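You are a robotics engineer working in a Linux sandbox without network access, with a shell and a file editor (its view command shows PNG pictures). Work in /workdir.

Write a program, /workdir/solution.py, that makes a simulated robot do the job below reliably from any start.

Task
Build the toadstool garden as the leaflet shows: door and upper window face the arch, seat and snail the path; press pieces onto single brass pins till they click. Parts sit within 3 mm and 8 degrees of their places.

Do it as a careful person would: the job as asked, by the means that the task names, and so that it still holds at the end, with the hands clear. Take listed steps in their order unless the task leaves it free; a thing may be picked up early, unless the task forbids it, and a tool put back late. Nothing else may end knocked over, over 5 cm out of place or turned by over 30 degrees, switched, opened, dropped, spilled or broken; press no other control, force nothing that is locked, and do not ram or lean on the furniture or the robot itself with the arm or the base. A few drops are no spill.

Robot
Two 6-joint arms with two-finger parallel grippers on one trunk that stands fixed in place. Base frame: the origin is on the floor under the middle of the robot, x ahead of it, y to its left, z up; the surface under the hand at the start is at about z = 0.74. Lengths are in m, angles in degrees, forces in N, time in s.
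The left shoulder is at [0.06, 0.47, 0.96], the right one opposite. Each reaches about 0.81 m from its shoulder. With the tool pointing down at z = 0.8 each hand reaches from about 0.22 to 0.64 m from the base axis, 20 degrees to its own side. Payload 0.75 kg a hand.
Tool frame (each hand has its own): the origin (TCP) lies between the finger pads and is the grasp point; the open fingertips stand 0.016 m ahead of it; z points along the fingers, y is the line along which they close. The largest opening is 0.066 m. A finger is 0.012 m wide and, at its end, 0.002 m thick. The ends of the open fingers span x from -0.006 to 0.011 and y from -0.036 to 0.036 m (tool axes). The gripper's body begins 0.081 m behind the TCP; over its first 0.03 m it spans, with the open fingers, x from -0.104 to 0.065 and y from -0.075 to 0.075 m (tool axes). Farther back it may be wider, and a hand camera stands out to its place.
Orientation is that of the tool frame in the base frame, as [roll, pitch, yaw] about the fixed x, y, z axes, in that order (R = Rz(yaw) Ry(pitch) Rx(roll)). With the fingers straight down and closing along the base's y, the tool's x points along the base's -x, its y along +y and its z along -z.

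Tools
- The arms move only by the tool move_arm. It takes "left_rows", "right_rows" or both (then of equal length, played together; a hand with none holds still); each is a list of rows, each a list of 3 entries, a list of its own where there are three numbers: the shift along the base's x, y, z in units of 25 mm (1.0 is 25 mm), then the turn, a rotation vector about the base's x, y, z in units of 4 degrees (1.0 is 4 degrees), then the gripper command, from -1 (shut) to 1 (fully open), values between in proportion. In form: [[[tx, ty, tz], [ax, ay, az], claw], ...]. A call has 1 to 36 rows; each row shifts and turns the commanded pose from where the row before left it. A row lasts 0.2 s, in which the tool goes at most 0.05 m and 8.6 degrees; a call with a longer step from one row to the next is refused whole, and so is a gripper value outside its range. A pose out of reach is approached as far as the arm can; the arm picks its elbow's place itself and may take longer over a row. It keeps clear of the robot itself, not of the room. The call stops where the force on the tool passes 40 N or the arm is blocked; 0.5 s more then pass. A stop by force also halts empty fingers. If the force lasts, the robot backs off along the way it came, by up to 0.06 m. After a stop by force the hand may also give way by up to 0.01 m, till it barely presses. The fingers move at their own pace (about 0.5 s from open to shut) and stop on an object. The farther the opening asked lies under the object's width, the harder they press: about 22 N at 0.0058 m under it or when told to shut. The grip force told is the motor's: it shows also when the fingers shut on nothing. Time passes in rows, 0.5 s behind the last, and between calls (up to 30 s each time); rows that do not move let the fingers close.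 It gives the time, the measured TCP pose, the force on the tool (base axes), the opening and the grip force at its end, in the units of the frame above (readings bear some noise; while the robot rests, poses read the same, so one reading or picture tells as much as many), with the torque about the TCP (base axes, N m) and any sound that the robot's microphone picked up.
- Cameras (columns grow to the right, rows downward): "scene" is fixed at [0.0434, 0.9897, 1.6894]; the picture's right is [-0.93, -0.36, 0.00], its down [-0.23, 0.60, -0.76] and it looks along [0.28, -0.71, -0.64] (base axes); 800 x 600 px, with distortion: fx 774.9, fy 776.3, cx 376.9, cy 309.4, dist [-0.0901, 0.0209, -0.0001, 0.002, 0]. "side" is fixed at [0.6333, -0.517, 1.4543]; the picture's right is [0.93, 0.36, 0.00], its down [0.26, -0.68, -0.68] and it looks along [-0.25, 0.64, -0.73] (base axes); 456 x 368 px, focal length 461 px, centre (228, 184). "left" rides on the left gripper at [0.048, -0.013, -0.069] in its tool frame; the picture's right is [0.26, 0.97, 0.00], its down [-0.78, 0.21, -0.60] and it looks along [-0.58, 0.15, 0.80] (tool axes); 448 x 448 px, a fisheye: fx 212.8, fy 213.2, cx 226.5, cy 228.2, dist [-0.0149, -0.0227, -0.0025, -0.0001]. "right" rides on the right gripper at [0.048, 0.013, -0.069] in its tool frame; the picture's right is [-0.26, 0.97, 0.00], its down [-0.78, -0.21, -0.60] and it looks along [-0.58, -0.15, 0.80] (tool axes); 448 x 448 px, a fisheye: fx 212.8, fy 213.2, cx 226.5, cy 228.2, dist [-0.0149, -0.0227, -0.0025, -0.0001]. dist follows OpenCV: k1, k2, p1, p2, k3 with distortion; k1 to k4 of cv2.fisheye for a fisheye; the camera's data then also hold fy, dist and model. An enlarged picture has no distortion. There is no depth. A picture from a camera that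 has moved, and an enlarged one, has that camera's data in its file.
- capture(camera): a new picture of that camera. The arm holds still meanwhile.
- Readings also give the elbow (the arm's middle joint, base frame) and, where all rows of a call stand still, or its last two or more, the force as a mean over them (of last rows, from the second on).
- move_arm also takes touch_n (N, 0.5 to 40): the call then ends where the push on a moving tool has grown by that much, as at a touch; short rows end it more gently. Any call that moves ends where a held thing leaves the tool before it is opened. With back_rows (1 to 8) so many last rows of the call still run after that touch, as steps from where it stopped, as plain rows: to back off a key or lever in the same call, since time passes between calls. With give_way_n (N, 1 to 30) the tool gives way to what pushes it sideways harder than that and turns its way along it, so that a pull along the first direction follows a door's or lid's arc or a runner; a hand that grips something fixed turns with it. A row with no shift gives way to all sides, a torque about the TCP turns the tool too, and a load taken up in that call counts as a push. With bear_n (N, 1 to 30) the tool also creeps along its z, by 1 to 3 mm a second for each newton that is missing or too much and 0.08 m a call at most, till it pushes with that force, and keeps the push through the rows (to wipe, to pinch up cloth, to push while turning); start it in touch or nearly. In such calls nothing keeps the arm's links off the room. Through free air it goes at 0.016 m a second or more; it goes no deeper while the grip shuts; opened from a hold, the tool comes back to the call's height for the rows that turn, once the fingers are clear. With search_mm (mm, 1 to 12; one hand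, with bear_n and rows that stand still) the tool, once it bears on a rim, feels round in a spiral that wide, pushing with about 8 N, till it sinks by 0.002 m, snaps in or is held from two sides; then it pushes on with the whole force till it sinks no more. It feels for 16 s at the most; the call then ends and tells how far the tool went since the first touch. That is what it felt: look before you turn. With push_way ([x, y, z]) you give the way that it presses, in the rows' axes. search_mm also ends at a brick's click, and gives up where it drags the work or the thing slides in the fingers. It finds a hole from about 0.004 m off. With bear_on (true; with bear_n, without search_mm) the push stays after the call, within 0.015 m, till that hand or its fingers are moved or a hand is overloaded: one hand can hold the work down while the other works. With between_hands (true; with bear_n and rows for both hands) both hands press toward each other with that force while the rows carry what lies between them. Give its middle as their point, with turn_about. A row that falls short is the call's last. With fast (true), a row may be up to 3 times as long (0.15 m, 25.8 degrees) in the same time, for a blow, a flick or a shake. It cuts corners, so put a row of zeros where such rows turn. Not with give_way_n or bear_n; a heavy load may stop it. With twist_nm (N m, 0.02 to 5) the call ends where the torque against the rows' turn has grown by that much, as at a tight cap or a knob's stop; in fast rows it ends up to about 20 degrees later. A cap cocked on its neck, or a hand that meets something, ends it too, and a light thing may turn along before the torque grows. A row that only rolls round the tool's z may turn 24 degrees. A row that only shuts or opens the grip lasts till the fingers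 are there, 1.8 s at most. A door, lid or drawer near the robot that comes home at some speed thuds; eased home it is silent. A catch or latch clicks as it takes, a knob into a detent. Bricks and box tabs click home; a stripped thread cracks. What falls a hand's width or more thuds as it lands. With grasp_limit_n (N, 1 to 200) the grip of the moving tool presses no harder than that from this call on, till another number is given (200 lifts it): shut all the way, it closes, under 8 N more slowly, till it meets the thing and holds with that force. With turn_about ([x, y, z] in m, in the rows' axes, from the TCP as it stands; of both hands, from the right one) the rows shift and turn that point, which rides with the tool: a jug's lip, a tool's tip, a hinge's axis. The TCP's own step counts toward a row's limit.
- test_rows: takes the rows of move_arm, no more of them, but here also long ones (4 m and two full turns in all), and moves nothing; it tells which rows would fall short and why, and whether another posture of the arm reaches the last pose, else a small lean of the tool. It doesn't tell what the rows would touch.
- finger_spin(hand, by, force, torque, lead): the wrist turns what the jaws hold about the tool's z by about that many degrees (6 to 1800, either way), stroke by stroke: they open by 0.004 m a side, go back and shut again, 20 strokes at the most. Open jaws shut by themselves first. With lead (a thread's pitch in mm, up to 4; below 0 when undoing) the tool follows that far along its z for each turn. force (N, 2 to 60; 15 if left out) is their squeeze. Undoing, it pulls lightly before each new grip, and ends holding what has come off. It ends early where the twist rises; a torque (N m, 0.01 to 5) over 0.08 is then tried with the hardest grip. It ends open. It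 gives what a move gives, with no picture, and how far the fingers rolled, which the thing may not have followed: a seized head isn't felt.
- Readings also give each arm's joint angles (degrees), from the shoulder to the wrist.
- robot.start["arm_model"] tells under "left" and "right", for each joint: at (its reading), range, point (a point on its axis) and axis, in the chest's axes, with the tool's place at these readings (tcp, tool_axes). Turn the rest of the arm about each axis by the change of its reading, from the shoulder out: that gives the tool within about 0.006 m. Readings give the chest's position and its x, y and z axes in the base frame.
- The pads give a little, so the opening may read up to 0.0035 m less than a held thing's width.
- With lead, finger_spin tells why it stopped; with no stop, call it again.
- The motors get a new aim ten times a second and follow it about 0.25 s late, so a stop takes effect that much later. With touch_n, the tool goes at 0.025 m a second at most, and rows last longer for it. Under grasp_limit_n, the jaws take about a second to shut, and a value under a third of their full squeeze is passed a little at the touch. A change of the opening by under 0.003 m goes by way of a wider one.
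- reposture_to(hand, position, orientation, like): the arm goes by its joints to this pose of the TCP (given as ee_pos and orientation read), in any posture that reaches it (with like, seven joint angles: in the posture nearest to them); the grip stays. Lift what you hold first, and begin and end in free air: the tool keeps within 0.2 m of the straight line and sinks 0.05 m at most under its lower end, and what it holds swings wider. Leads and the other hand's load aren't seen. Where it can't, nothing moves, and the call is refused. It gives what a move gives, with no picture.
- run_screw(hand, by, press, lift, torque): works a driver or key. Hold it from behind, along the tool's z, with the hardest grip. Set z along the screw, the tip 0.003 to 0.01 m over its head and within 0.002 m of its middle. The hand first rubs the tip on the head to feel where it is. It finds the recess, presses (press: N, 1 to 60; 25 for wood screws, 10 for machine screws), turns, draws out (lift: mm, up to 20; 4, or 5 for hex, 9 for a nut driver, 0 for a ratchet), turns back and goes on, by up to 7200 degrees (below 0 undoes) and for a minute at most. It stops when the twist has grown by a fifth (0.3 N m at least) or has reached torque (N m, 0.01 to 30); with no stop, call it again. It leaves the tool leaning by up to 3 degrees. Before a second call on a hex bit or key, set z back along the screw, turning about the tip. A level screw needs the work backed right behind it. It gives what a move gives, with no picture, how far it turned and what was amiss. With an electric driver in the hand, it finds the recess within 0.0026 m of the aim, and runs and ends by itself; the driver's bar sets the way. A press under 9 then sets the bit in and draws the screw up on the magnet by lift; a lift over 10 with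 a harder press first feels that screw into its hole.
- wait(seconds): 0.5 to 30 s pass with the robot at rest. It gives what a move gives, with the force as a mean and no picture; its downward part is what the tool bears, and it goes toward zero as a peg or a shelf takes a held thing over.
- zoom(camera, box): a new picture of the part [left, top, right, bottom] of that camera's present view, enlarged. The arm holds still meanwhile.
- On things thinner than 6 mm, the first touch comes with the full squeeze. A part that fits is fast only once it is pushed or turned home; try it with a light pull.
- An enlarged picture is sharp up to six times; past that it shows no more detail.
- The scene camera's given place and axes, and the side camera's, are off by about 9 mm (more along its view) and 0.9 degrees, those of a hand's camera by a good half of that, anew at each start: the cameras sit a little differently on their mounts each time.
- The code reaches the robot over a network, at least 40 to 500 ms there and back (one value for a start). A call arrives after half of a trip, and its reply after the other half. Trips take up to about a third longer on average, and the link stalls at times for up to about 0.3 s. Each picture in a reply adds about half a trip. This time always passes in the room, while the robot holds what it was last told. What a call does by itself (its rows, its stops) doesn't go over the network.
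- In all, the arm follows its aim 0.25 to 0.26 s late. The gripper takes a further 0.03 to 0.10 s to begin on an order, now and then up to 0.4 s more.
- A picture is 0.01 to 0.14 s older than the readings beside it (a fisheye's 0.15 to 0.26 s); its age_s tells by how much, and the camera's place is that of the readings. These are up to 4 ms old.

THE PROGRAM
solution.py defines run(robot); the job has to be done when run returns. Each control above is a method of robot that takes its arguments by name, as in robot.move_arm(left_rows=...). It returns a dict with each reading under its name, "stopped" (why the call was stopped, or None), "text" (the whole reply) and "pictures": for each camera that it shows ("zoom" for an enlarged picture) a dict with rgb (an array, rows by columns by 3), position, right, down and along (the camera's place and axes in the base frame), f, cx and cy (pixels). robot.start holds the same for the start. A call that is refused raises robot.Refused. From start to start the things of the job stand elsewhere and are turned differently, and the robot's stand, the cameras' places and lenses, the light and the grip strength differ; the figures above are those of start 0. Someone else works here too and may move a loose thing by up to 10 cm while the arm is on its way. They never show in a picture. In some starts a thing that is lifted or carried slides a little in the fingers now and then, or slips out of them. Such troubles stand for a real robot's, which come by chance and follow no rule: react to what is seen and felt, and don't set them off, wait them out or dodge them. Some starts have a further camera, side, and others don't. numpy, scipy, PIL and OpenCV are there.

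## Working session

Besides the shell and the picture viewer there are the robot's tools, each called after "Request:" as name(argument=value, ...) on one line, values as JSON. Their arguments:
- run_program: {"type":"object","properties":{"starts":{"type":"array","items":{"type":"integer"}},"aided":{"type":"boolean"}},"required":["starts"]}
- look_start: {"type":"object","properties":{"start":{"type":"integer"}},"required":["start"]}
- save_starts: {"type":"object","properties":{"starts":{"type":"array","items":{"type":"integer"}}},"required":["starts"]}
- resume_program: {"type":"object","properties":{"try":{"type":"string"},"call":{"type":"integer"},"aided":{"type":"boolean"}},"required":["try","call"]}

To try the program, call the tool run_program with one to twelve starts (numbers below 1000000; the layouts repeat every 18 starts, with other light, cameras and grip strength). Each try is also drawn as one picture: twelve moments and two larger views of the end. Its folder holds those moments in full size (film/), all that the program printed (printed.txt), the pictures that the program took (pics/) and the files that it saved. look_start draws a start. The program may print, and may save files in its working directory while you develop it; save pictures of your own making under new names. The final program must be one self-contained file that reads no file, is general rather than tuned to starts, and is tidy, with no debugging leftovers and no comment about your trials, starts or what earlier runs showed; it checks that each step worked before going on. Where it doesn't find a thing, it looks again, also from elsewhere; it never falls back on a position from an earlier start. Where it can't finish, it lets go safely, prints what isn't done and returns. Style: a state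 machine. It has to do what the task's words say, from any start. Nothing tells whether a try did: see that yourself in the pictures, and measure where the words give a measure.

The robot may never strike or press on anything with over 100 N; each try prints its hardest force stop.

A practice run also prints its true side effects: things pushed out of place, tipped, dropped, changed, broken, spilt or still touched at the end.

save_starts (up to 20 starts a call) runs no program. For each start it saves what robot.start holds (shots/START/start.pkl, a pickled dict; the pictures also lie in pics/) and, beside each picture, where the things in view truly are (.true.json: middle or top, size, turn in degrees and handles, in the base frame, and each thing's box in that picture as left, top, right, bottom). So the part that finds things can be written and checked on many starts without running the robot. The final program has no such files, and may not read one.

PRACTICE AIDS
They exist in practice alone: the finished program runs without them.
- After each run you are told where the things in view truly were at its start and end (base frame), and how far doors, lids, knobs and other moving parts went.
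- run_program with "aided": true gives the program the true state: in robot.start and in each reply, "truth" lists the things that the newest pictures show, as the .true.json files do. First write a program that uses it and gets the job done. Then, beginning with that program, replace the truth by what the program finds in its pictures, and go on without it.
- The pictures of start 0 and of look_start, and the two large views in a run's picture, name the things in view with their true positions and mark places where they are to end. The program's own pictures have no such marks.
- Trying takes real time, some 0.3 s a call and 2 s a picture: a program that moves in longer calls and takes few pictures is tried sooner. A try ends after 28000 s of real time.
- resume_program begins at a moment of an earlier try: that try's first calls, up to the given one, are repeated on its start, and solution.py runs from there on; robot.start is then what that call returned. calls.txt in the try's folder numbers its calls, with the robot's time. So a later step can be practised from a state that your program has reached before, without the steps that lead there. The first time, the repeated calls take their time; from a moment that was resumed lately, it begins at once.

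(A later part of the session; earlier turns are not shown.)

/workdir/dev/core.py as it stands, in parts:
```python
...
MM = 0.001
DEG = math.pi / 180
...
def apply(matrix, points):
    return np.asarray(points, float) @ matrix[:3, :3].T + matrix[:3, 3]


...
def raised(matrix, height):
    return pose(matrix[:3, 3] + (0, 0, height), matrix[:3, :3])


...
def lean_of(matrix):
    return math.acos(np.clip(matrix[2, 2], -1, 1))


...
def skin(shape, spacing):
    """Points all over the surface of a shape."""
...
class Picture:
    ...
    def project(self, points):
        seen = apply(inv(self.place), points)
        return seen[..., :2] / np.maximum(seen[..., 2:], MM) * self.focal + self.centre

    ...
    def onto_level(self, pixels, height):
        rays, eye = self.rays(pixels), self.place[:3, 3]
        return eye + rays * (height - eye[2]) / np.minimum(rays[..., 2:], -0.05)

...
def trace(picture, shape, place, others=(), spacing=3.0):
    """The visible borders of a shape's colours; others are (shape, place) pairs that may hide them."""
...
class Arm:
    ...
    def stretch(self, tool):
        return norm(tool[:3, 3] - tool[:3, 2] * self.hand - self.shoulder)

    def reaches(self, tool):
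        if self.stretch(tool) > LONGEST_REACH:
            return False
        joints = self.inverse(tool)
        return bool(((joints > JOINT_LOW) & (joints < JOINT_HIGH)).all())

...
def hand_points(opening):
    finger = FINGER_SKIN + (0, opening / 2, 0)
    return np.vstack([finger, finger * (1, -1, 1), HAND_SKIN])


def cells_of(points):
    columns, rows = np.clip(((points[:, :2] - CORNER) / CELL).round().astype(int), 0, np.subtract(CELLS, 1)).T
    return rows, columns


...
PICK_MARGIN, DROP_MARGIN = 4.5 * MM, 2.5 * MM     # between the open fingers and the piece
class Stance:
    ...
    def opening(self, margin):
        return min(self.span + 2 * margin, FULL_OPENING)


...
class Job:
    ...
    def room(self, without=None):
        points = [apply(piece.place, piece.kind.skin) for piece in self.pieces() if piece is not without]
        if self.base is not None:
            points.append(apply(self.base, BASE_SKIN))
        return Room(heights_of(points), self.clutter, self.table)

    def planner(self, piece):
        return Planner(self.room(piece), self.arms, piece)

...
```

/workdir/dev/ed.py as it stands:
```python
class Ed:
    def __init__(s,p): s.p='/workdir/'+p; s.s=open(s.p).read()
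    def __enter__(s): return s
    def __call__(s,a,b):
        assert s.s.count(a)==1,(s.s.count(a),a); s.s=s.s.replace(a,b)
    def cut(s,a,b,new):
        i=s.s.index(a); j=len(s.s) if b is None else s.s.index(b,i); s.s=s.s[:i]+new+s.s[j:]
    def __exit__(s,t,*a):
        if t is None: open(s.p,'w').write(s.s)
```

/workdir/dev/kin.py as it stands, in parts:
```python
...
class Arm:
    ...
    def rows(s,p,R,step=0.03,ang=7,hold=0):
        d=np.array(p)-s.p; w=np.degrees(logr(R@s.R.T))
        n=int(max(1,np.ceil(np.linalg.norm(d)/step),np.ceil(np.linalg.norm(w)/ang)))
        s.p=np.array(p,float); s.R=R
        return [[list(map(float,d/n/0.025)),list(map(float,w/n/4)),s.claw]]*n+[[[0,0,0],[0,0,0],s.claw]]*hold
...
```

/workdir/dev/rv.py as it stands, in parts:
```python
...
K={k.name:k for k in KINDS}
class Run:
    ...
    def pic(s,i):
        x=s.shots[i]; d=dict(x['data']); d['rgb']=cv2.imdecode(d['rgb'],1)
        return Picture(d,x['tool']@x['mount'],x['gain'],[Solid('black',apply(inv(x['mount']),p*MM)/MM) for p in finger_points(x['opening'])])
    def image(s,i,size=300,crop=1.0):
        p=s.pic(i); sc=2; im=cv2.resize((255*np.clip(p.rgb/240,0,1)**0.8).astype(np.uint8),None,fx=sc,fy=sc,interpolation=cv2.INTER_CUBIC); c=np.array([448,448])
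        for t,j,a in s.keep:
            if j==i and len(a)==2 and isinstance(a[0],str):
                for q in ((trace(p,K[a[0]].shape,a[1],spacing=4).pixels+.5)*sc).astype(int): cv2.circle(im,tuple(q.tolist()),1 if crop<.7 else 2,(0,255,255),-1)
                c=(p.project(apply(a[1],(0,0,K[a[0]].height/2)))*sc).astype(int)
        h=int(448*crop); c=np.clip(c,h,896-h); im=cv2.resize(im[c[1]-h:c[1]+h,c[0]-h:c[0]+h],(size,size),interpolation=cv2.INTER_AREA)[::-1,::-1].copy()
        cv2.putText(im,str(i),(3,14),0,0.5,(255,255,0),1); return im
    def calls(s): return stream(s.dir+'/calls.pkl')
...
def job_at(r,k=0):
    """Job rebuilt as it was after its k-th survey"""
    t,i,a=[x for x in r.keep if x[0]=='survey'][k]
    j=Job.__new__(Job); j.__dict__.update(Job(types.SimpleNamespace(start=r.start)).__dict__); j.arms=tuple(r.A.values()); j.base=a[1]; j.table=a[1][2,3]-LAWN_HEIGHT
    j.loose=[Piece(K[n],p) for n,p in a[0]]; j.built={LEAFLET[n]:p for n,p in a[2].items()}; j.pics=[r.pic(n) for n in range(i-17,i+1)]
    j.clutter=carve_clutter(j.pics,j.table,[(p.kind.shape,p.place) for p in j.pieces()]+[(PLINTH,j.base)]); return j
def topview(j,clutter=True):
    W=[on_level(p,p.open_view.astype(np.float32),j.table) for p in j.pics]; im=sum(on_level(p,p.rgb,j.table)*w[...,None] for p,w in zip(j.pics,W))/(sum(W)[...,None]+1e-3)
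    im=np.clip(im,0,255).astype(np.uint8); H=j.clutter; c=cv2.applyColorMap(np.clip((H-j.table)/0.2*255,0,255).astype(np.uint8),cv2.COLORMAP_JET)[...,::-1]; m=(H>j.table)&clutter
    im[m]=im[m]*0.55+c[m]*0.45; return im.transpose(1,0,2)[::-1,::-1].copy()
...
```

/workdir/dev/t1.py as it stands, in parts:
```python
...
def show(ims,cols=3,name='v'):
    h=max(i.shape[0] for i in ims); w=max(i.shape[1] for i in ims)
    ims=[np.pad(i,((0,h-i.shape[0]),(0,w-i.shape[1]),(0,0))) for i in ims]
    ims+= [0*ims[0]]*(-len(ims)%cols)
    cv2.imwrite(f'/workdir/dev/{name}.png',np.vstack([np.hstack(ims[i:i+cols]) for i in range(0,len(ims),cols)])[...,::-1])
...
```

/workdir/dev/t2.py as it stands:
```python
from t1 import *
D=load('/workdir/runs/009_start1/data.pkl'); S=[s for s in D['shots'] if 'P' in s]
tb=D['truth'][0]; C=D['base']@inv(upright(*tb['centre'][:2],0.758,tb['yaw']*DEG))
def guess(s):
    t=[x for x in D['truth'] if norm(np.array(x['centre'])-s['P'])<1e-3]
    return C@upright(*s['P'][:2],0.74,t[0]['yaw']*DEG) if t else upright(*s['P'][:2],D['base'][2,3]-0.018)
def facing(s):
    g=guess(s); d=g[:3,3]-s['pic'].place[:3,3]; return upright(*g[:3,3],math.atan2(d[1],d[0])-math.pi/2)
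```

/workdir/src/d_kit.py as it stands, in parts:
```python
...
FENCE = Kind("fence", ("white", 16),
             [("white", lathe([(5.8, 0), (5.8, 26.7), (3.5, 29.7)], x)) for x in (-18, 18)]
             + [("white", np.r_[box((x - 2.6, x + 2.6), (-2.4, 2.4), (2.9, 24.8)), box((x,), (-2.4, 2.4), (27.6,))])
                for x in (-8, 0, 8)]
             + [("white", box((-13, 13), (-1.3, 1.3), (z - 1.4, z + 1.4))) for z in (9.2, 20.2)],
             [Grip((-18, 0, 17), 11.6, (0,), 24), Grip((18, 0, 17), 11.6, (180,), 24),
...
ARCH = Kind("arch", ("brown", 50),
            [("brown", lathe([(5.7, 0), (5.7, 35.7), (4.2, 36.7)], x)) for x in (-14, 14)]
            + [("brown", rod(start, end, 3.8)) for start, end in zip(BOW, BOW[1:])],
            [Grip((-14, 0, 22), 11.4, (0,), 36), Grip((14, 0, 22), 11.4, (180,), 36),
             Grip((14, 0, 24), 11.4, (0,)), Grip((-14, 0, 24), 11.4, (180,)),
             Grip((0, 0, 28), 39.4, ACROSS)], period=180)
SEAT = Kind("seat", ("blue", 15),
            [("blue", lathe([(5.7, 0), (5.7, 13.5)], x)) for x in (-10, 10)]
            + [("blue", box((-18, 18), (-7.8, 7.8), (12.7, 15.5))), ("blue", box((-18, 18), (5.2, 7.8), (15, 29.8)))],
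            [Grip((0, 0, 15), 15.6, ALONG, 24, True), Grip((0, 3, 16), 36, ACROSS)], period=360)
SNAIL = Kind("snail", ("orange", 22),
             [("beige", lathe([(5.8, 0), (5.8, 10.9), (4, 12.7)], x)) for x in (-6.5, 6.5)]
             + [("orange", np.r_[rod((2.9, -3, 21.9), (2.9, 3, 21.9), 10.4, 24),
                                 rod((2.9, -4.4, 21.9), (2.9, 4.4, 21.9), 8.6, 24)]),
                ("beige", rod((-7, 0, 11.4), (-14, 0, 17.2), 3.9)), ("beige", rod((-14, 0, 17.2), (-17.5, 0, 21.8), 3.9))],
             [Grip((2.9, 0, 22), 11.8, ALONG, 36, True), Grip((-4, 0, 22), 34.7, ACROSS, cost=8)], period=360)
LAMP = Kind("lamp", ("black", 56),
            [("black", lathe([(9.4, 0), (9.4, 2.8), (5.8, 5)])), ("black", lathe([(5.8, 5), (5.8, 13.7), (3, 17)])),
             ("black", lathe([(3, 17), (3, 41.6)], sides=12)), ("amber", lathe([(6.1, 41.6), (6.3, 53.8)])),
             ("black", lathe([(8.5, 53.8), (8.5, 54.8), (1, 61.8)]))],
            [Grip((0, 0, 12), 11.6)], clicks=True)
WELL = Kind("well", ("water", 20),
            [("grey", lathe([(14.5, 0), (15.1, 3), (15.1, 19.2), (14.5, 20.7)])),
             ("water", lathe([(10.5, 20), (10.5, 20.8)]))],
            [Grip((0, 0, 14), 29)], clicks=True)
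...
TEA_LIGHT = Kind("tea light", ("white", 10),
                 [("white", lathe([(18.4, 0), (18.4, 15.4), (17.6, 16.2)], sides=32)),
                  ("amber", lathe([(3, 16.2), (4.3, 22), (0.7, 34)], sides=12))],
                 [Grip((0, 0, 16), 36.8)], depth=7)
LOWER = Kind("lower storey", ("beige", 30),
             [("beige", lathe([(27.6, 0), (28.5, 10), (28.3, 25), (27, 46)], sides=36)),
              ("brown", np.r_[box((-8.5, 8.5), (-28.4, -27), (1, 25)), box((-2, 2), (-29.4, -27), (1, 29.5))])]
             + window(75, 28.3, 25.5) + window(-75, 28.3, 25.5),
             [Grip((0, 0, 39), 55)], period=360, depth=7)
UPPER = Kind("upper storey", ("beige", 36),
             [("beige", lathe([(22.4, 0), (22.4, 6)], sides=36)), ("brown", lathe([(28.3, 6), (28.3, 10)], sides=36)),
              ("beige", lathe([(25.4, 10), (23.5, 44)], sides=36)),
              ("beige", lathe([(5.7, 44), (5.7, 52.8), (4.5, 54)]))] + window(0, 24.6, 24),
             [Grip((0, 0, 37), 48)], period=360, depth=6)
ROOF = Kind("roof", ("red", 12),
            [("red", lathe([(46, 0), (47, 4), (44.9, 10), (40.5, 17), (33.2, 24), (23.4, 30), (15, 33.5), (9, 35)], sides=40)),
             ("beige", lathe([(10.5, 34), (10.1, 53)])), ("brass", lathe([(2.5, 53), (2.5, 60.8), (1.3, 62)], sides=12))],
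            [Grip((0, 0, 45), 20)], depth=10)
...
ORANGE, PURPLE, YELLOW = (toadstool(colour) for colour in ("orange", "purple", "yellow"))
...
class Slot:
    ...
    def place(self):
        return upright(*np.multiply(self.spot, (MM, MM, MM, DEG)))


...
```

```bash
cd /workdir && python dev/sm.py 18; grep -h "survey" runs/018_start36/log.txt | head -1 | cut -c1-700
```

```text
36: S19 fenf fen(held 0.9 2.8 1.3) fen fen> fen arc sna sea>(left [-1.0, -3.5]) sea(held 0.92 2.4 1.7)p(check 0.91 [-1.1, -0.4, 3.3, -0.9, 2.7, -0.8]) !571/357 no way was found to fetch the lamp! S12 !644/396 no way was found to fetch the lamp! S12 !712/433 no way was found to fetch the lamp! S12 !781/470 no way was found to fetch the lamp! S12 !850/507 no way was found to fetch the lamp! S12 !919/544 no way was found to fetch the lamp! S12 !988/581 no way was found to fetch the lamp!
37: S19 fen(held 0.44 1.0 2.8)(held 0.42 0.2 0.8)fR(held 0.17 0.3 1.4)fR(held 0.17 0.4 0.9)p(held 0.33 0.8 2.8)R(held 0.62 0.5 3.4)p(held 0.71 0.6 5.4)R fen(held 0.77 1.6 0.6) fen fen> fen arc sea>(held 0.89 0.6 4.6) sna>(held 0.43 2.2 1.5) sna sea(held 0.84 1.8 1.6)pRpRpRpRpR !719/579 the seat does not go into its place!(held 0.8 3.6 0.9)(left [0.2, 2.8]) sea seapRpRfR(held 0.83 0.4 3.4)pRpR !865/726 the seat does not go into its place! seapRpRp(check 0.95 [-1.0, -0.7, 2.7, -0.5, 2.3, -0.1]) lam>(held 0.74 1.7 1.3) lam(held 0.77 2.8 2.2) wel ora(check 0.91 [-0.7, 0.6, 2.2, -1.4, -1.1, 0.0]) pur(check 0.77 [0.1, 0.9, 2.2, -1.4, 0.3, 0.0]) yel teap(held 0.79 2.9 0.2)(check 0.78 [2.0, -1.4, -1.2, -0.8, -1.0, 0.0]) tre(held 0.54 1.6 0.3)(held 0.53 0.7 3.4)(check 0.7 [-0.0, -0.4, 1.9, -0.3, -0.9, 0.0]) tre(held 0.51 0.8 4.2)fR(held 0.42 0.8 0.2)p(held 0.29 0.9 1.1)R(held 0.27 0.5 0.9)fR(held 0.3
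38: S19 fen fenR fen(left [-2.6, -1.5]) arc !364/238 no way was found to fetch the fence! S15 !433/276 no way was found to fetch the fence! S15 !500/313 no way was found to fetch the fence! S15 !567/350 no way was found to fetch the fence! S15 !634/387 no way was found to fetch the fence! S15 !702/424 no way was found to fetch the fence! S15 !768/461 no way was found to fetch the fence!
39: S19 fen fen fen fen>(held 0.97 1.6 0.2) fen arc sna sea(held 0.78 1.7 1.4)pRpRpRpRpR !510/426 the seat does not go into its place! seapRpRpRpRpR !642/579 the seat does not go into its place! sea(held 0.95 2.1 1.4)pRpRpRpRpR !770/725 the seat does not go into its place!(left [0.9, 4.1]) sea(held 0.89 1.8 2.7)pRpRp(held 0.92 0.3 3.1)RpRp(check 0.92 [0.9, -0.3, 2.8, 1.6, -2.4, -0.7]) lam(held 0.99 2.8 1.2) wel{None ['heard: pop']}R{None ['heard: pop']}(left [-2.7, -1.2]) ora(left [-2.4, -2.7])(check 0.88 [-0.1, -1.0, 3.0, 2.0, -0.1, -0.0]) pur yel> yel(check 0.9 [-1.2, 0.3, 3.2, -0.5, -2.0, -0.0]) tea(left [-2.8, 2.4]) tre(check 0.78 [-0.6, 0.0, 3.4, 0.1, -1.3, -0.0]) tre(check 0.67 [-0.1, -0.4, 1.8, 0.2, -0.8, 0.0]) lowp upp roo sma>(held 0.76 1.2 3.6) smaL
40: S19 fen fen fen> fen fen> fen arc> arc sna>(held 0.67 2.7 0.9) sna sea> seap(check 0.95 [-0.5, -0.1, 1.9, 0.4, 0.9, -0.3]) lam(held 0.82 2.3 3.0)(held 0.65 1.8 3.0) wel> wel ora(check 0.93 [-0.8, 0.5, 3.0, -1.3, -1.6, 0.0]) pur(check 0.76 [-0.7, -0.5, 1.8, 0.7, -1.2, -0.0]) yel(check 0.88 [-0.8, -0.5, 2.1, 0.8, -1.4, -0.0]) teap tre(check 0.69 [-0.2, 0.1, 3.2, -0.4, -1.3, 0.0]) tre low upp roo sma(held 0.53 0.4 3.7)
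41: S19 fen fen fen(held 0.88 1.0 5.1) fen> fen arc sna seap(check 0.95 [-0.1, -2.1, 2.8, -1.2, 0.3, 0.8]) lam(held 0.72 3.0 1.1)(held 0.68 1.7 3.4) wel ora(check 0.88 [-0.9, -0.5, 3.1, 1.0, -1.6, 0.0]) pur(held 0.4 0.5 0.9)(check 0.46 [-0.3, 0.2, 0.4, -0.3, -0.2, 0.0]) yel(check 0.8 [-0.8, -0.6, 2.2, 0.8, -1.1, -0.0]) teapRp(check 0.8 [-0.5, 0.0, 1.8, 0.8, -0.3, -0.0]) tre(check 0.56 [-0.1, -0.3, 1.8, -0.1, -0.7, 0.0]) tre low upp(check 0.87 [-0.0, 1.8, -0.6, 0.7, 0.8, -0.9]) roo sma(held 0.5 0.5 3.6)L(held 0.48 0.4 3.1)L
42: S19 fen(held 0.97 0.9 3.1) fen fen fen>(left [-2.7, 2.4]) fen arc sna sea> sea(held 0.97 1.7 1.8)pRpRp(held 0.9 0.8 4.1)RpRpR !617/463 the seat does not go into its place!(left [-19.8, 7.2]) seapRpR(held 0.93 2.7 0.7)fR(held 0.91 0.3 4.0)pRfpR !803/649 the seat does not go into its place!(left [-3.2, 1.1]) sea(held 0.99 1.7 1.9)(held 0.92 3.0 0.9)pRpRpRpRpR !984/830 the seat does not go into its place! seap(check 0.95 [-0.9, 0.2, 1.9, 0.4, 2.2, 0.0]) lam>(held 0.77 2.4 0.5) lam(held 0.92 3.5 0.8) wel(held 0.41 0.4 0.5) ora pur> pur yel>(look 0.01) !1281/1057 the yellow toadstool is not where it was! S8 yel> yel(held 0.7 1.8 1.0)(check 0.92 [-0.9, 0.4, 2.9, -0.8, -1.9, 0.0]) teap tre(check 0.65 [-0.2, 0.0, 1.8, -0.1, -0.5, -0.0]) tre low(check 0.75 [-1.8, 0.9, 1.5, -0.3, -0.5, 0.9]) upp roo sma> sma(held 0.54 0.6 4.0)(held 0.44 0.2 1.4)
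43: S19 fen fen fen fen> fen arc sna sea>(held 0.85 2.4 0.8) sea lam(held 0.5 2.5 1.5)(check 0.67 [-0.2, -0.4, 2.1, -2.0, 0.8, 0.0]) wel ora>(left [-1.6, 3.3]) ora(check 0.89 [-0.2, -0.9, 2.2, 1.6, -0.5, -0.0]) pur yel(check 0.8 [-1.0, 0.3, 2.2, -0.6, -1.4, -0.0]) teap tre(look 0.47)(held 0.5 0.7 3.7)(check 0.62 [-0.0, -0.2, 2.1, 0.1, -1.8, 0.0]) trep(held 0.59 0.3 5.9)R(check 0.63 [-0.3, -0.2, 2.0, 0.4, -0.6, -0.0]) low upp roo smaL(check 0.71 [-1.2, -0.3, 0.4, 4.7, 2.2, -0.0])
186/84 survey 19 [('roof', 610, 332, 1), ('uppe', 488, 343, -115), ('lowe', 398, 292, 100), ('tea ', 310, 96, 0), ('tree', 319, 319, -1), ('tree', 331, 374, -6), ('smal', 310, 213, 0), ('well', 647, -139, 0), ('seat', 573, -53, 84), ('purp', 300, -92, -7), ('yell', 360, 1, 5), ('oran', 310, 34, -1), ('snai', 339, 158, 90), ('lamp', 600, 41, 6), ('arch', 515, -63, 120), ('fenc', 585, -133, 157), ('fenc', 453, -77, -3), ('fenc', 617, 215, 124), ('fenc', 448, -121, 172)]
```

```bash
cd /workdir/dev && cat > tr.py <<'EOF'
"""truth analysis: python tr.py RUN : jumps of loose things and in-hand errors"""
from rv import *
NAMES={'picket fence':FENCE,'rose arch':ARCH,'blue garden seat':SEAT,'orange snail':SNAIL,'battery tea light':TEA_LIGHT,'lower cottage storey':LOWER,'upper cottage storey':UPPER,'red cottage roof':ROOF,'stone well':WELL,'tiny yellow toadstool':YELLOW,'tiny purple toadstool':PURPLE,'tiny orange toadstool':ORANGE}
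def truths(r): return [c[2].get('truth') for c in r.calls() if c[0]=='zoom']
if __name__=='__main__':
  for d in sorted(glob.glob(f'/workdir/runs/{int(sys.argv[1]):03d}_start*')):
    r=Run(int(sys.argv[1]),int(d.split('_start')[1])); T=truths(r); out=[]
    for t,i,a in r.keep:
        if t in('held','look') and T[i]:
            k=K[a[0]]; c=[x for x in T[i] if NAMES.get(x['name']) is k]
            if not c: continue
            P=apply(a[1],k.skin); mid=apply(a[1],(k.skin.max(0)+k.skin.min(0))/2); x=min(c,key=lambda x:norm(x['centre']-mid)); e=(x['centre']-mid)/MM
            if norm(e)>float(sys.argv[2]) or x['tilt']>4: out.append(f"{i}{t[0]}:{k.name[:3]}{e.round().astype(int)}t{x['tilt']}/{lean_of(a[1])/DEG:.0f}")
    print(d.split('_start')[1],' '.join(out)[:700])
EOF
python tr.py 18 5
```

```text
36 
37 41h:fen[  1   3 -14]t34/3 42h:fen[  2   3 -13]t35/1 43h:fen[-1  5  0]t5/1 45h:fen[-1  4  3]t13/1 46h:fen[-1  4  1]t12/4 47h:fen[-2  3  0]t12/10 83h:sea[-1  5 -3]t0/2 147h:tea[-3  4  1]t0/1
38 
39 50l:fen[-4 -5 -1]t0/0 67l:sna[-2 -5  0]t0/0 129l:wel[-3 -5  1]t0/0
40 40l:fen[6 0 0]t0/0 47h:fen[5 2 0]t0/0 50l:fen[5 2 0]t0/0 51h:fen[ 5  1 -1]t0/0 52l:fen[5 1 0]t0/0 53h:fen[5 2 0]t0/0 57l:fen[6 1 0]t0/0 58h:fen[6 1 0]t0/0 59l:fen[6 1 0]t0/0 60h:fen[ 5  2 -1]t0/1 61h:fen[ 5  2 -1]t0/0 62h:fen[5 1 0]t0/0 64l:arc[5 2 0]t0/0 65h:arc[6 0 1]t0/1 66l:arc[6 0 0]t0/0 68h:arc[5 1 1]t1/1 69h:arc[5 1 0]t1/1 72h:sna[ 7 -1  1]t1/1 73l:sna[5 2 0]t0/0 78l:sea[5 1 0]t0/0 79h:sea[ 5  0 -2]t0/2 80l:sea[ 6  1 -1]t0/0 81h:sea[ 5  2 -2]t0/1 82h:sea[ 5  2 -2]t1/0 83h:sea[ 6  2 -1]t0/1 91h:wel[6 0 1]t1/1 92l:wel[5 1 0]t0/0 95h:wel[ 5  2 -1]t0/0 99h:ora[ 5  1 -1]t1/0 100h:ora[ 5  1 -1]t0/1 102l:pur[ 6  1 -1]t0/0 103h:pur[ 5  2 -1]t1/1 104h:pur[ 5  1 -1]t1/0 105h:pur[ 5  1 -1]t0/1 1
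41 129l:roo[-5  1 -1]t0/0 130h:roo[-5  1 -2]t0/2 132h:roo[-5  1 -1]t0/1
42 40l:fen[-6  4  0]t0/0 41h:fen[-6  4 -1]t3/3 42h:fen[-5  5  1]t0/0 43h:fen[-5  4  0]t0/1 45l:fen[-5  4  0]t0/0 46h:fen[-5  4  0]t0/0 47h:fen[-5  4 -1]t0/0 48h:fen[-5  4  0]t0/0 50l:fen[-4  3  0]t0/0 51h:fen[-7  4  0]t0/0 52h:fen[-7  5  0]t1/1 53h:fen[-7  4  0]t1/1 55l:fen[-6  7 -1]t0/0 56h:fen[-8  5  0]t1/1 57l:fen[-8  4  0]t0/0 58h:fen[-6  5  1]t1/1 59h:fen[-6  4  0]t0/0 60h:fen[-6  4  0]t1/1 62l:arc[-5  5  0]t0/0 63h:arc[-6  4  1]t1/1 64h:arc[-7  5  0]t1/0 65h:arc[-6  5  1]t1/0 67l:sna[-6  3  0]t0/0 68h:sna[-6  5 -1]t0/1 69h:sna[-6  5  1]t0/0 70h:sna[-5  5  1]t0/1 72l:sea[-5  5 -1]t0/0 73h:sea[-5  3 -3]t1/2 74l:sea[-5  4 -1]t0/0 75h:sea[-5  5 -3]t0/2 76h:sea[-6  4 -3]t2/0 77h:sea[-5  5 -2]t
43 40l:fen[ 5 -1 -1]t0/0 45l:fen[ 5  0 -1]t0/0 72l:sea[ 5  0 -1]t0/0 73h:sea[ 5 -1 -2]t0/1 96l:pur[ 6  0 -1]t0/0 124h:low[ 5  0 -2]t0/0 125h:low[ 5  0 -1]t0/0
```

```bash
cd /workdir/dev && python - <<'EOF'
from ed import Ed
with Ed('dev/tr.py') as e:
    e("out=[]\n","out=[]; rows=[]\n")
    e.cut("            if norm(e)>","    print(d.split","""            rows.append((i,t,k,e,x,a[1],mid))
    X=np.array([[1,*r[6][:2]] for r in rows]); E=np.array([r[3] for r in rows]); w=np.ones(len(E))
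    for _ in range(5): res=E-X@np.linalg.lstsq(X*w[:,None],E*w[:,None],rcond=None)[0]; w=1/np.sqrt(1+(res**2).sum(1))
    for (i,t,k,_,x,p,_),e in zip(rows,res):
        if norm(e)>float(sys.argv[2]) or x['tilt']>4: out.append(f"{i}{t[0]}:{k.name[:3]}{e.round().astype(int)}t{x['tilt']}/{lean_of(p)/DEG:.0f}".replace(' ',','))
""")
EOF
python tr.py 18 4 | sed 's/,,*/,/g'; python - <<'EOF'
from tr import *
for s,kind in ((36,LAMP),(38,FENCE)):
    r=Run(18,s); j=job_at(r,1); 
    p=[p for p in j.loose if p.kind is kind]; print(s,len(j.loose),[(q.place[:2,3]/MM).round() for q in p]); p=p[0]; P=j.planner(p); pl=p.place; print('picks',len(P.picks),P.picks and P.picks[0].cost)
    n=0
    for g in P.grasps:
        T=pl@g.before.tool
        if g.arm.reaches(T) and g.arm.stretch(raised(T,0.03))<0.59 and n<6:
            pts=apply(T,hand_points(g.before.opening(PICK_MARGIN))); bad=pts[:,2]<P.room.certain[cells_of(pts)]; n+=1
            print(g.arm.side,g.spot/MM,round(g.before.tilt/DEG),bad.sum(),(pts[bad].mean(0)/MM).round(),pts[:,2].min().round(3), (hand_points(0.02)[bad].mean(0)/MM).round())
    if s==36: ims=[topview(j)]
    else: ims.append(topview(j))
show([i[40:400,100:600] for i in ims],2)
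EOF
```

```text
36 
37 41h:fen[,2,0,-13]t34/3 42h:fen[,3,0,-12]t35/1 43h:fen[0,2,1]t5/1 45h:fen[0,1,4]t13/1 46h:fen[1,1,2]t12/4 47h:fen[0,0,1]t12/10
38 
39 
40 
41 
42 141l:yel[,29,-54,0]t0/0
43 
36 12 [array([600.,  41.])]
picks 0 []
left [ 0.  0. 12.] 40 1 [570.  53. 757.] 0.744 [ 17. -22.  -8.]
left [ 0.  0. 12.] 46 4 [567.  55. 756.] 0.744 [ 18. -23. -11.]
left [ 0.  0. 12.] 52 18 [563.  75. 756.] 0.744 [ 29. -21. -28.]
left [ 0.  0. 12.] 58 61 [559.  88. 754.] 0.742 [ 33. -20. -41.]
left [ 0.  0. 12.] 40 2 [569.  44. 756.] 0.744 [ 17. -21.  -6.]
left [ 0.  0. 12.] 46 6 [566.  46. 756.] 0.744 [ 18. -22. -10.]
38 15 [array([ 691., -193.])]
picks 0 []
right [-18.   0.  17.] 30 9 [ 675. -303.  836.] 0.75 [ 18. -72. -88.]
right [-18.   0.  17.] 40 30 [ 654. -303.  819.] 0.749 [ 24. -60. -87.]
right [-18.   0.  17.] 46 49 [ 646. -305.  816.] 0.75 [ 21. -57. -92.]
right [-18.   0.  17.] 52 77 [ 634. -305.  807.] 0.75 [ 24. -49. -95.]
right [-18.   0.  17.] 30 16 [ 672. -302.  828.] 0.75 [ 35. -55. -89.]
right [-18.   0.  17.] 40 49 [ 659. -305.  816.] 0.749 [ 32. -47. -90.]
```

View /workdir/dev/v.png

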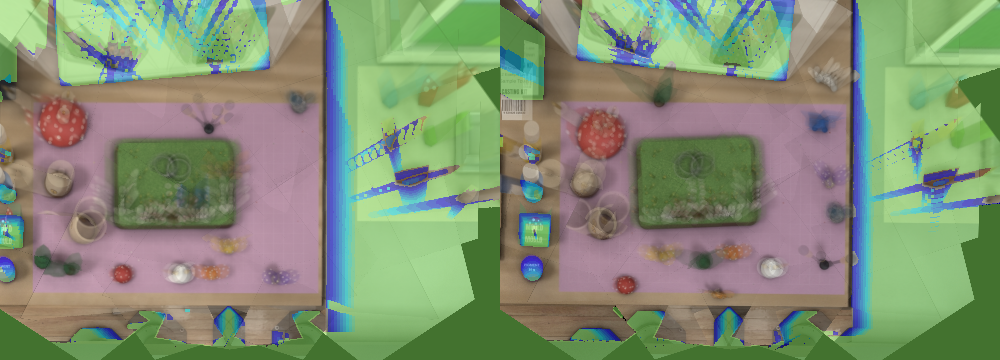

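```bash
cd /workdir/dev && python - <<'EOF'
from rv import *
ims=[]
for s in (36,38,41):
    r=Run(18,s); t,i,a=[x for x in r.keep if x[0]=='survey'][0]
    for n in range(i-17,i+1):
        p=r.pic(n); c=p.onto_level(p.size/2,0.74)
        if norm(c[:2]-(0.65,-0.29))<0.05: ims.append(r.image(n,330)); print(s,p.rgb[100:140,20:60].mean((0,1)),p.rgb[300:340,20:60].mean((0,1)))
show(ims,3)
EOF
```

```text
36 [121.24 117.55 106.63] [ 80.83 109.6   84.28]
38 [129.41 126.94 115.45] [ 76.56 101.76  80.21]
41 [146.72 150.48 150.18] [126.57 129.19 128.63]
```

View /workdir/dev/v.png

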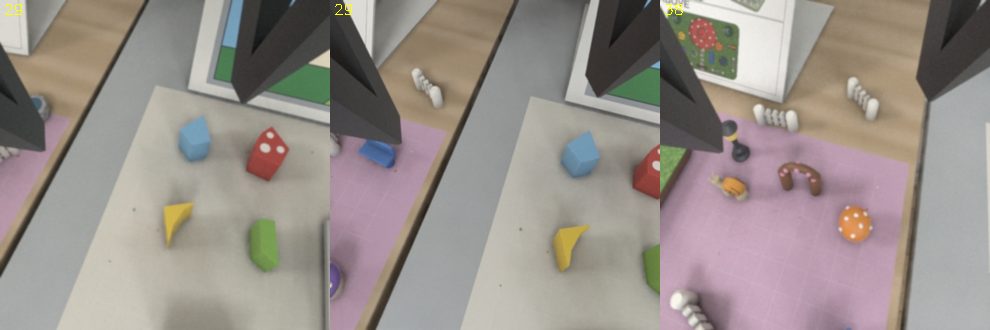

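```bash
cd /workdir/dev && cat mfit.py && cat m3.py | head -14
```

```text
from t2 import *
def fence(p): return [('white',lathe([(p[0],0),(p[0],p[1]),(p[2],p[3])],x)) for x in(-18,18)]+[('white',np.r_[box((x-p[4],x+p[4]),(-p[5],p[5]),(p[6],p[7])),box((x,),(-p[5],p[5]),(p[8],))]) for x in(-p[9],0,p[9])]+[('white',box((-13,13),(-p[10],p[10]),(z-p[11],z+p[11]))) for z in p[12:14]]
def arch(p):
    a=np.linspace(0,math.pi,9); P=np.c_[14*np.cos(a),0*a,p[2]+p[4]*np.sin(a)]
    return [('brown',lathe([(p[0],0),(p[0],p[1]),(4.2,p[1]+p[5])],x)) for x in(-14,14)]+[('brown',rod(u,v,p[3])) for u,v in zip(P,P[1:])]
def seat(p): return [('blue',lathe([(p[0],0),(p[0],p[1]+1)],x)) for x in(-10,10)]+[('blue',box((-p[2],p[2]),(p[3],p[4]),(p[1],p[5]))),('blue',box((-p[2],p[2]),(p[6],p[4]),(p[5]-1,p[7])))]
def snail(p): return [('beige',lathe([(p[0],0),(p[0],p[1]),(p[2],p[3])],x)) for x in(-6.5,6.5)]+[('orange',np.r_[rod((p[4],-p[6],p[5]),(p[4],p[6],p[5]),p[7],24),rod((p[4],-p[8],p[5]),(p[4],p[8],p[5]),p[9],24)]),('beige',rod((p[10],0,p[11]),(p[12],0,p[13]),p[14])),('beige',rod((p[12],0,p[13]),(p[15],0,p[16]),p[17]))]
def tea(p): return [('white',lathe([(p[0],0),(p[0],p[1]),(p[0]-0.8,p[1]+0.8)],sides=32)),('amber',lathe([(p[2],p[1]+1),(p[3],p[4]),(0.7,p[5])],sides=12))]
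def cap(p): return [('red',lathe([(p[0],0),(p[1],3),(p[2],7),(p[3],12),(p[4],17),(p[5],21)],sides=32)),('red',lathe([(p[6],21),(0.8,p[7])],sides=12))]
def well(p): return [('grey',lathe([(p[0],0),(p[1],3),(p[1],p[2]-1.5),(p[0],p[2])])),('water',lathe([(p[3],p[4]-1),(p[3],p[4])]))]
def toad(p): return [('beige',lathe([(p[0],0),(p[1],4),(p[2],p[3])])),('yellow',lathe([(p[4],p[3]),(p[5],23),(p[6],27),(p[7],31),(p[8],34),(1,p[9])]))]
def tree(p): return [('brown',lathe([(p[0],0),(p[0],p[1]),(6,6)])),('brown',lathe([(6,6),(6,13)])),('fir',lathe([(p[2],p[3]),(p[2],p[4]),(p[5],32)],sides=20)),('fir',lathe([(p[6],p[7]),(p[6],p[8]),(p[9],48)],sides=20)),('fir',lathe([(p[10],p[11]),(1,p[12])],sides=20))]
def lamp(p): return [('black',lathe([(p[0],0),(p[0],p[1]),(p[2],p[3])])),('black',lathe([(p[2],p[3]),(p[2],p[4]),(p[5],p[6])])),('black',lathe([(p[5],p[6]),(p[5],p[7])])),('amber',lathe([(p[8],p[7]),(p[9],p[10])])),('black',lathe([(p[11],p[10]),(p[11],p[10]+1),(1,p[12])]))]
def lower(p): return [('beige',lathe([(p[0],0),(p[1],10),(p[2],25),(p[3],p[4])],sides=36))]
def upper(p): return [('beige',lathe([(p[0],0),(p[0],p[1])],sides=36)),('brown',lathe([(p[2],p[1]),(p[2],p[3])],sides=36)),('beige',lathe([(p[4],p[3]),(p[5],p[6])],sides=36)),('beige',lathe([(p[7],p[6]),(p[7],p[8]-1.2),(p[7]-1.2,p[8])]))]
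def roof(p): return [('red',lathe([(p[0],0),(p[1],3),(p[2],9),(p[3],16),(p[4],23),(p[5],29),(p[6],33),(9,p[7])],sides=40)),('beige',lathe([(p[8],p[7]),(p[9],p[10])])),('brass',lathe([(2.5,p[10]),(2.5,p[11]-1.2),(1.3,p[11])],sides=12))]
M=dict(fence=(fence,[5.8,27,3.5,30,2.5,2.5,2,25,28,8,1.5,1.5,9,20],[range(0,5),range(20,25)]),
 arch=(arch,[6,36,37,4,14,1],[range(25,28)]), seat=(seat,[5.7,12,18,-8,8,15.5,5,30],[range(28,31)]),
 snail=(snail,[5.8,10,4,13,3.5,21.5,3.5,10.5,5,9,-7,12,-14,17,3.8,-16,22,4],[range(31,33)]),
 tea=(tea,[18.5,15,3,4.3,22,34],[range(5,7)]), cap=(cap,[17.5,17.5,16.5,14,9.5,5,5,30],[(15,16,18,19)]),
 well=(well,[13.5,14.5,20,10.3,20.3],[(33,35,36,37)]), toad=(toad,[9,9,7,19,13,13.6,12.5,9.5,5.5,35.5],[range(38,43)]),
 tree=(tree,[10.5,2.5,16,13,18,9,13.5,29,33,7,9.5,47,66],[range(43,48)]), lamp=(lamp,[9.3,3,5.8,5,14,3,17,42,6,6.8,54,8.3,62],[range(48,53)]),
 lower=(lower,[27.5,28,27,26,46],[range(7,10)]), upper=(upper,[22.5,6,28.5,10,25.5,23.5,44,6,54],[range(10,13)]),
 roof=(roof,[46,46,44,40,33,24,15,35,10,9.5,53,62],[range(13,15)]))
def mfit(fn,p0,groups,spans=(16,10,6,4,3,2),tilt=False,sp=1.5):
    """groups: list of (pictures, place)"""
    p0=np.array(p0,float); n=len(p0); pics=[(g,pic) for g,(ps,_) in enumerate(groups) for pic in ps]
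    x=np.zeros(n+6*len(groups)+2*len(pics)); sig=np.r_[[sp]*n,np.tile([5,5,0.3,3 if tilt else .05,3 if tilt else .05,5],len(groups)),[0.3]*(2*len(pics))]
    def places(x):
        G=[nudged(groups[g][1],x[n+6*g:n+6*g+6]*([MM]*3+[DEG]*3)) for g in range(len(groups))]; sh=x[n+6*len(groups):].reshape(-1,2)*MM
        return [nudged(G[g],np.r_[pic.place[:3,:2]@s,0,0,0]) for (g,pic),s in zip(pics,sh)]
    for it,span in enumerate(spans):
        raw=fn(p0+x[:n]); shape=[Solid(c,P) for c,P in raw]; obs=[]
        for (g,pic),T in zip(pics,places(x)):
            o=trace(pic,shape,T); 
            if not len(o.points): obs.append(None); continue
            d,w=find_edges(pic,o,span)
            sup=np.array([np.abs((pic.project(apply(T,P*MM))@o.normals.T).max(0)-(o.pixels*o.normals).sum(1))+9*(o.colours!=c) for c,P in raw])
            obs.append((sup.argmin(0),o.normals,(o.pixels*o.normals).sum(1)+d,w))
        def res(x):
            raw=fn(p0+x[:n]); out=[]
            for (g,pic),T,ob in zip(pics,places(x),obs):
                if ob is None: continue
                j,nn,t,w=ob; r=np.zeros(len(j))
                for k in np.unique(j): r[j==k]=(pic.project(apply(T,raw[k][1]*MM))@nn[j==k].T).max(0)-t[j==k]
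                out.append(r)
            return np.concatenate(out)
        w=np.concatenate([o[3] for o in obs if o is not None]); s=sig.copy()
        if it<1: s[:n]=0.05
        r=res(x); J=np.array([(res(x+e*0.02)-r)/0.02 for e in np.eye(len(x))]).T; dx=0*x
        for width in (span/2,span/3,span/4,span/4):
            W=w/(width**2+(r+J@dx)**2)/3; H=J.T@(J*W[:,None])+np.diag(s**-2.); dx=-np.linalg.solve(H,J.T@(W*r)+x/s**2)
        x=x+dx
    return p0+x[:n],np.sqrt(np.diag(np.linalg.inv(H)))[:n],places(x),[p for _,p in pics],np.median(np.abs(r))
if __name__=='__main__':
    out={}; ims=[]
    for k in sys.argv[1:] or M:
        fn,p0,gs=M[k]; G=[]
        for g in gs:
            g=list(g); T=guess(S[g[0]])
            if k=='snail': T=T@upright(0.004,0,0)
            if k=='seat': T=T@upright(0,0,0,math.pi)
            f=fit_shape([S[i]['pic'] for i in g],[Solid(c,P) for c,P in fn(np.array(p0,float))],T,UPRIGHT*[1,1,1,1,1,.05],(50,30,20,10))
            G.append(([S[i]['pic'] for i in g],f.place))
        p,sd,Ts,pics,e=mfit(fn,p0,G); print(k,round(e,2),' '.join(f'{a:.1f}'+('?' if b>0.25 else '') for a,b in zip(p,sd)),'z',round((Ts[0][2,3]-D['base'][2,3]+0.018)*1000,1))
        out[k]=(p,Ts,[i for g in gs for i in g]); sh=[Solid(c,P) for c,P in fn(p)]
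        ims+=[draw(pic,sh,T,scale=1)[::-1,::-1] for pic,T in list(zip(pics,Ts))[-2:]]
    show([cv2.resize(i,(300,300),interpolation=cv2.INTER_AREA) for i in ims],7); pickle.dump(out,open('/workdir/dev/mfit.pkl','wb'))
from mfit import *
def fitk(k,fn,p0,g,yaws=(0,),sp=1.5):
    g=list(g); best=None
    for y in yaws:
        f=fit_shape([S[i]['pic'] for i in g],[Solid(c,P) for c,P in fn(np.array(p0,float))],guess(S[g[0]])@upright(0,0,0,y),UPRIGHT*[1,1,1,1,1,.05],(50,30,20,10))
        print(k,y,round(f.support,2)); best=f if best is None or f.support>best.support else best
    p,sd,Ts,pics,e=mfit(fn,p0,[([S[i]['pic'] for i in g],best.place)],sp=sp); print(k,round(e,2),' '.join(f'{a:.1f}'+('?' if b>0.25 else '') for a,b in zip(p,sd)),'z',round((Ts[0][2,3]-D['base'][2,3]+0.018)*1000,1))
    return p,Ts,pics
def unwrap(pic,T,r,zr,sc=3):
    a=np.arange(-180,180,0.7)*DEG; z=np.arange(zr[1],zr[0],-1/sc); A,Z=np.meshgrid(a,z); R=r(Z)
    P=apply(T,np.stack([R*np.sin(A),-R*np.cos(A),Z],-1)*MM); N=apply(T,np.stack([np.sin(A),-np.cos(A),0*Z],-1))-T[:3,3]
    im=np.clip(pic.colours_at(pic.project(P))*1.2,0,255)*(((pic.place[:3,3]-P)*N).sum(-1)>0)[...,None]
    im=im.astype(np.uint8).copy()
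    for d in range(-180,180,30): x=int((d+180)/0.7); cv2.line(im,(x,0),(x,999),(0,0,255),1); cv2.putText(im,str(d),(x,10),0,0.35,(255,0,0),1)
```

```bash
cd /workdir/dev && cat > known.py <<'EOF'
"""pictures of seated pieces with their nominal poses"""
from rv import *
def seated(n,starts,kinds,tags=('check',)):
    for s in starts:
        r=Run(n,s); L={i:a for t,i,a in r.keep if t=='lawn' and a[0] is not None}
        for t,i,a in r.keep:
            if t=='check' and K[a[0]] in kinds:
                for j in ([i] if 'check' in tags else [])+([i-1] if 'held' in tags else []):
                    if j in L: yield K[a[0]],r.pic(j),L[j][0]@L[j][1],(s,j)
def crop(pic,kind,place,size=300,shape=None,margin=1.25):
    sc=3; px=pic.project(apply(place,kind.skin)); c=(px.max(0)+px.min(0))/2; h=(px.max(0)-px.min(0)).max()/2*margin
    M=np.array([[size/2/h,0,size/2-c[0]*size/2/h],[0,size/2/h,size/2-c[1]*size/2/h]])
    im=cv2.warpAffine((255*np.clip(pic.rgb/230,0,1)**0.7).astype(np.uint8),M,(size,size),flags=cv2.INTER_CUBIC)
    for q in (trace(pic,shape or kind.shape,place,spacing=4).pixels@M[:,:2].T+M[:,2]).round().astype(int):
        if (q>=0).all() and (q<size).all(): cv2.circle(im,tuple(q.tolist()),1,(0,255,255),-1) if size>330 else im.__setitem__((q[1],q[0]),(0,255,255))
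    return im[::-1,::-1].copy()
if __name__=='__main__':
    ks=[globals()[k] for k in sys.argv[2].split(',')]; ims=[]
    for k in ks: ims+=[crop(p,k,pl,340) for _,p,pl,_ in seated(18,eval(sys.argv[1]),[k])][:4]
    show(ims,4)
EOF
python known.py "(39,40,41,43)" SEAT,ORANGE,TREE
```

```text
(no output)
```

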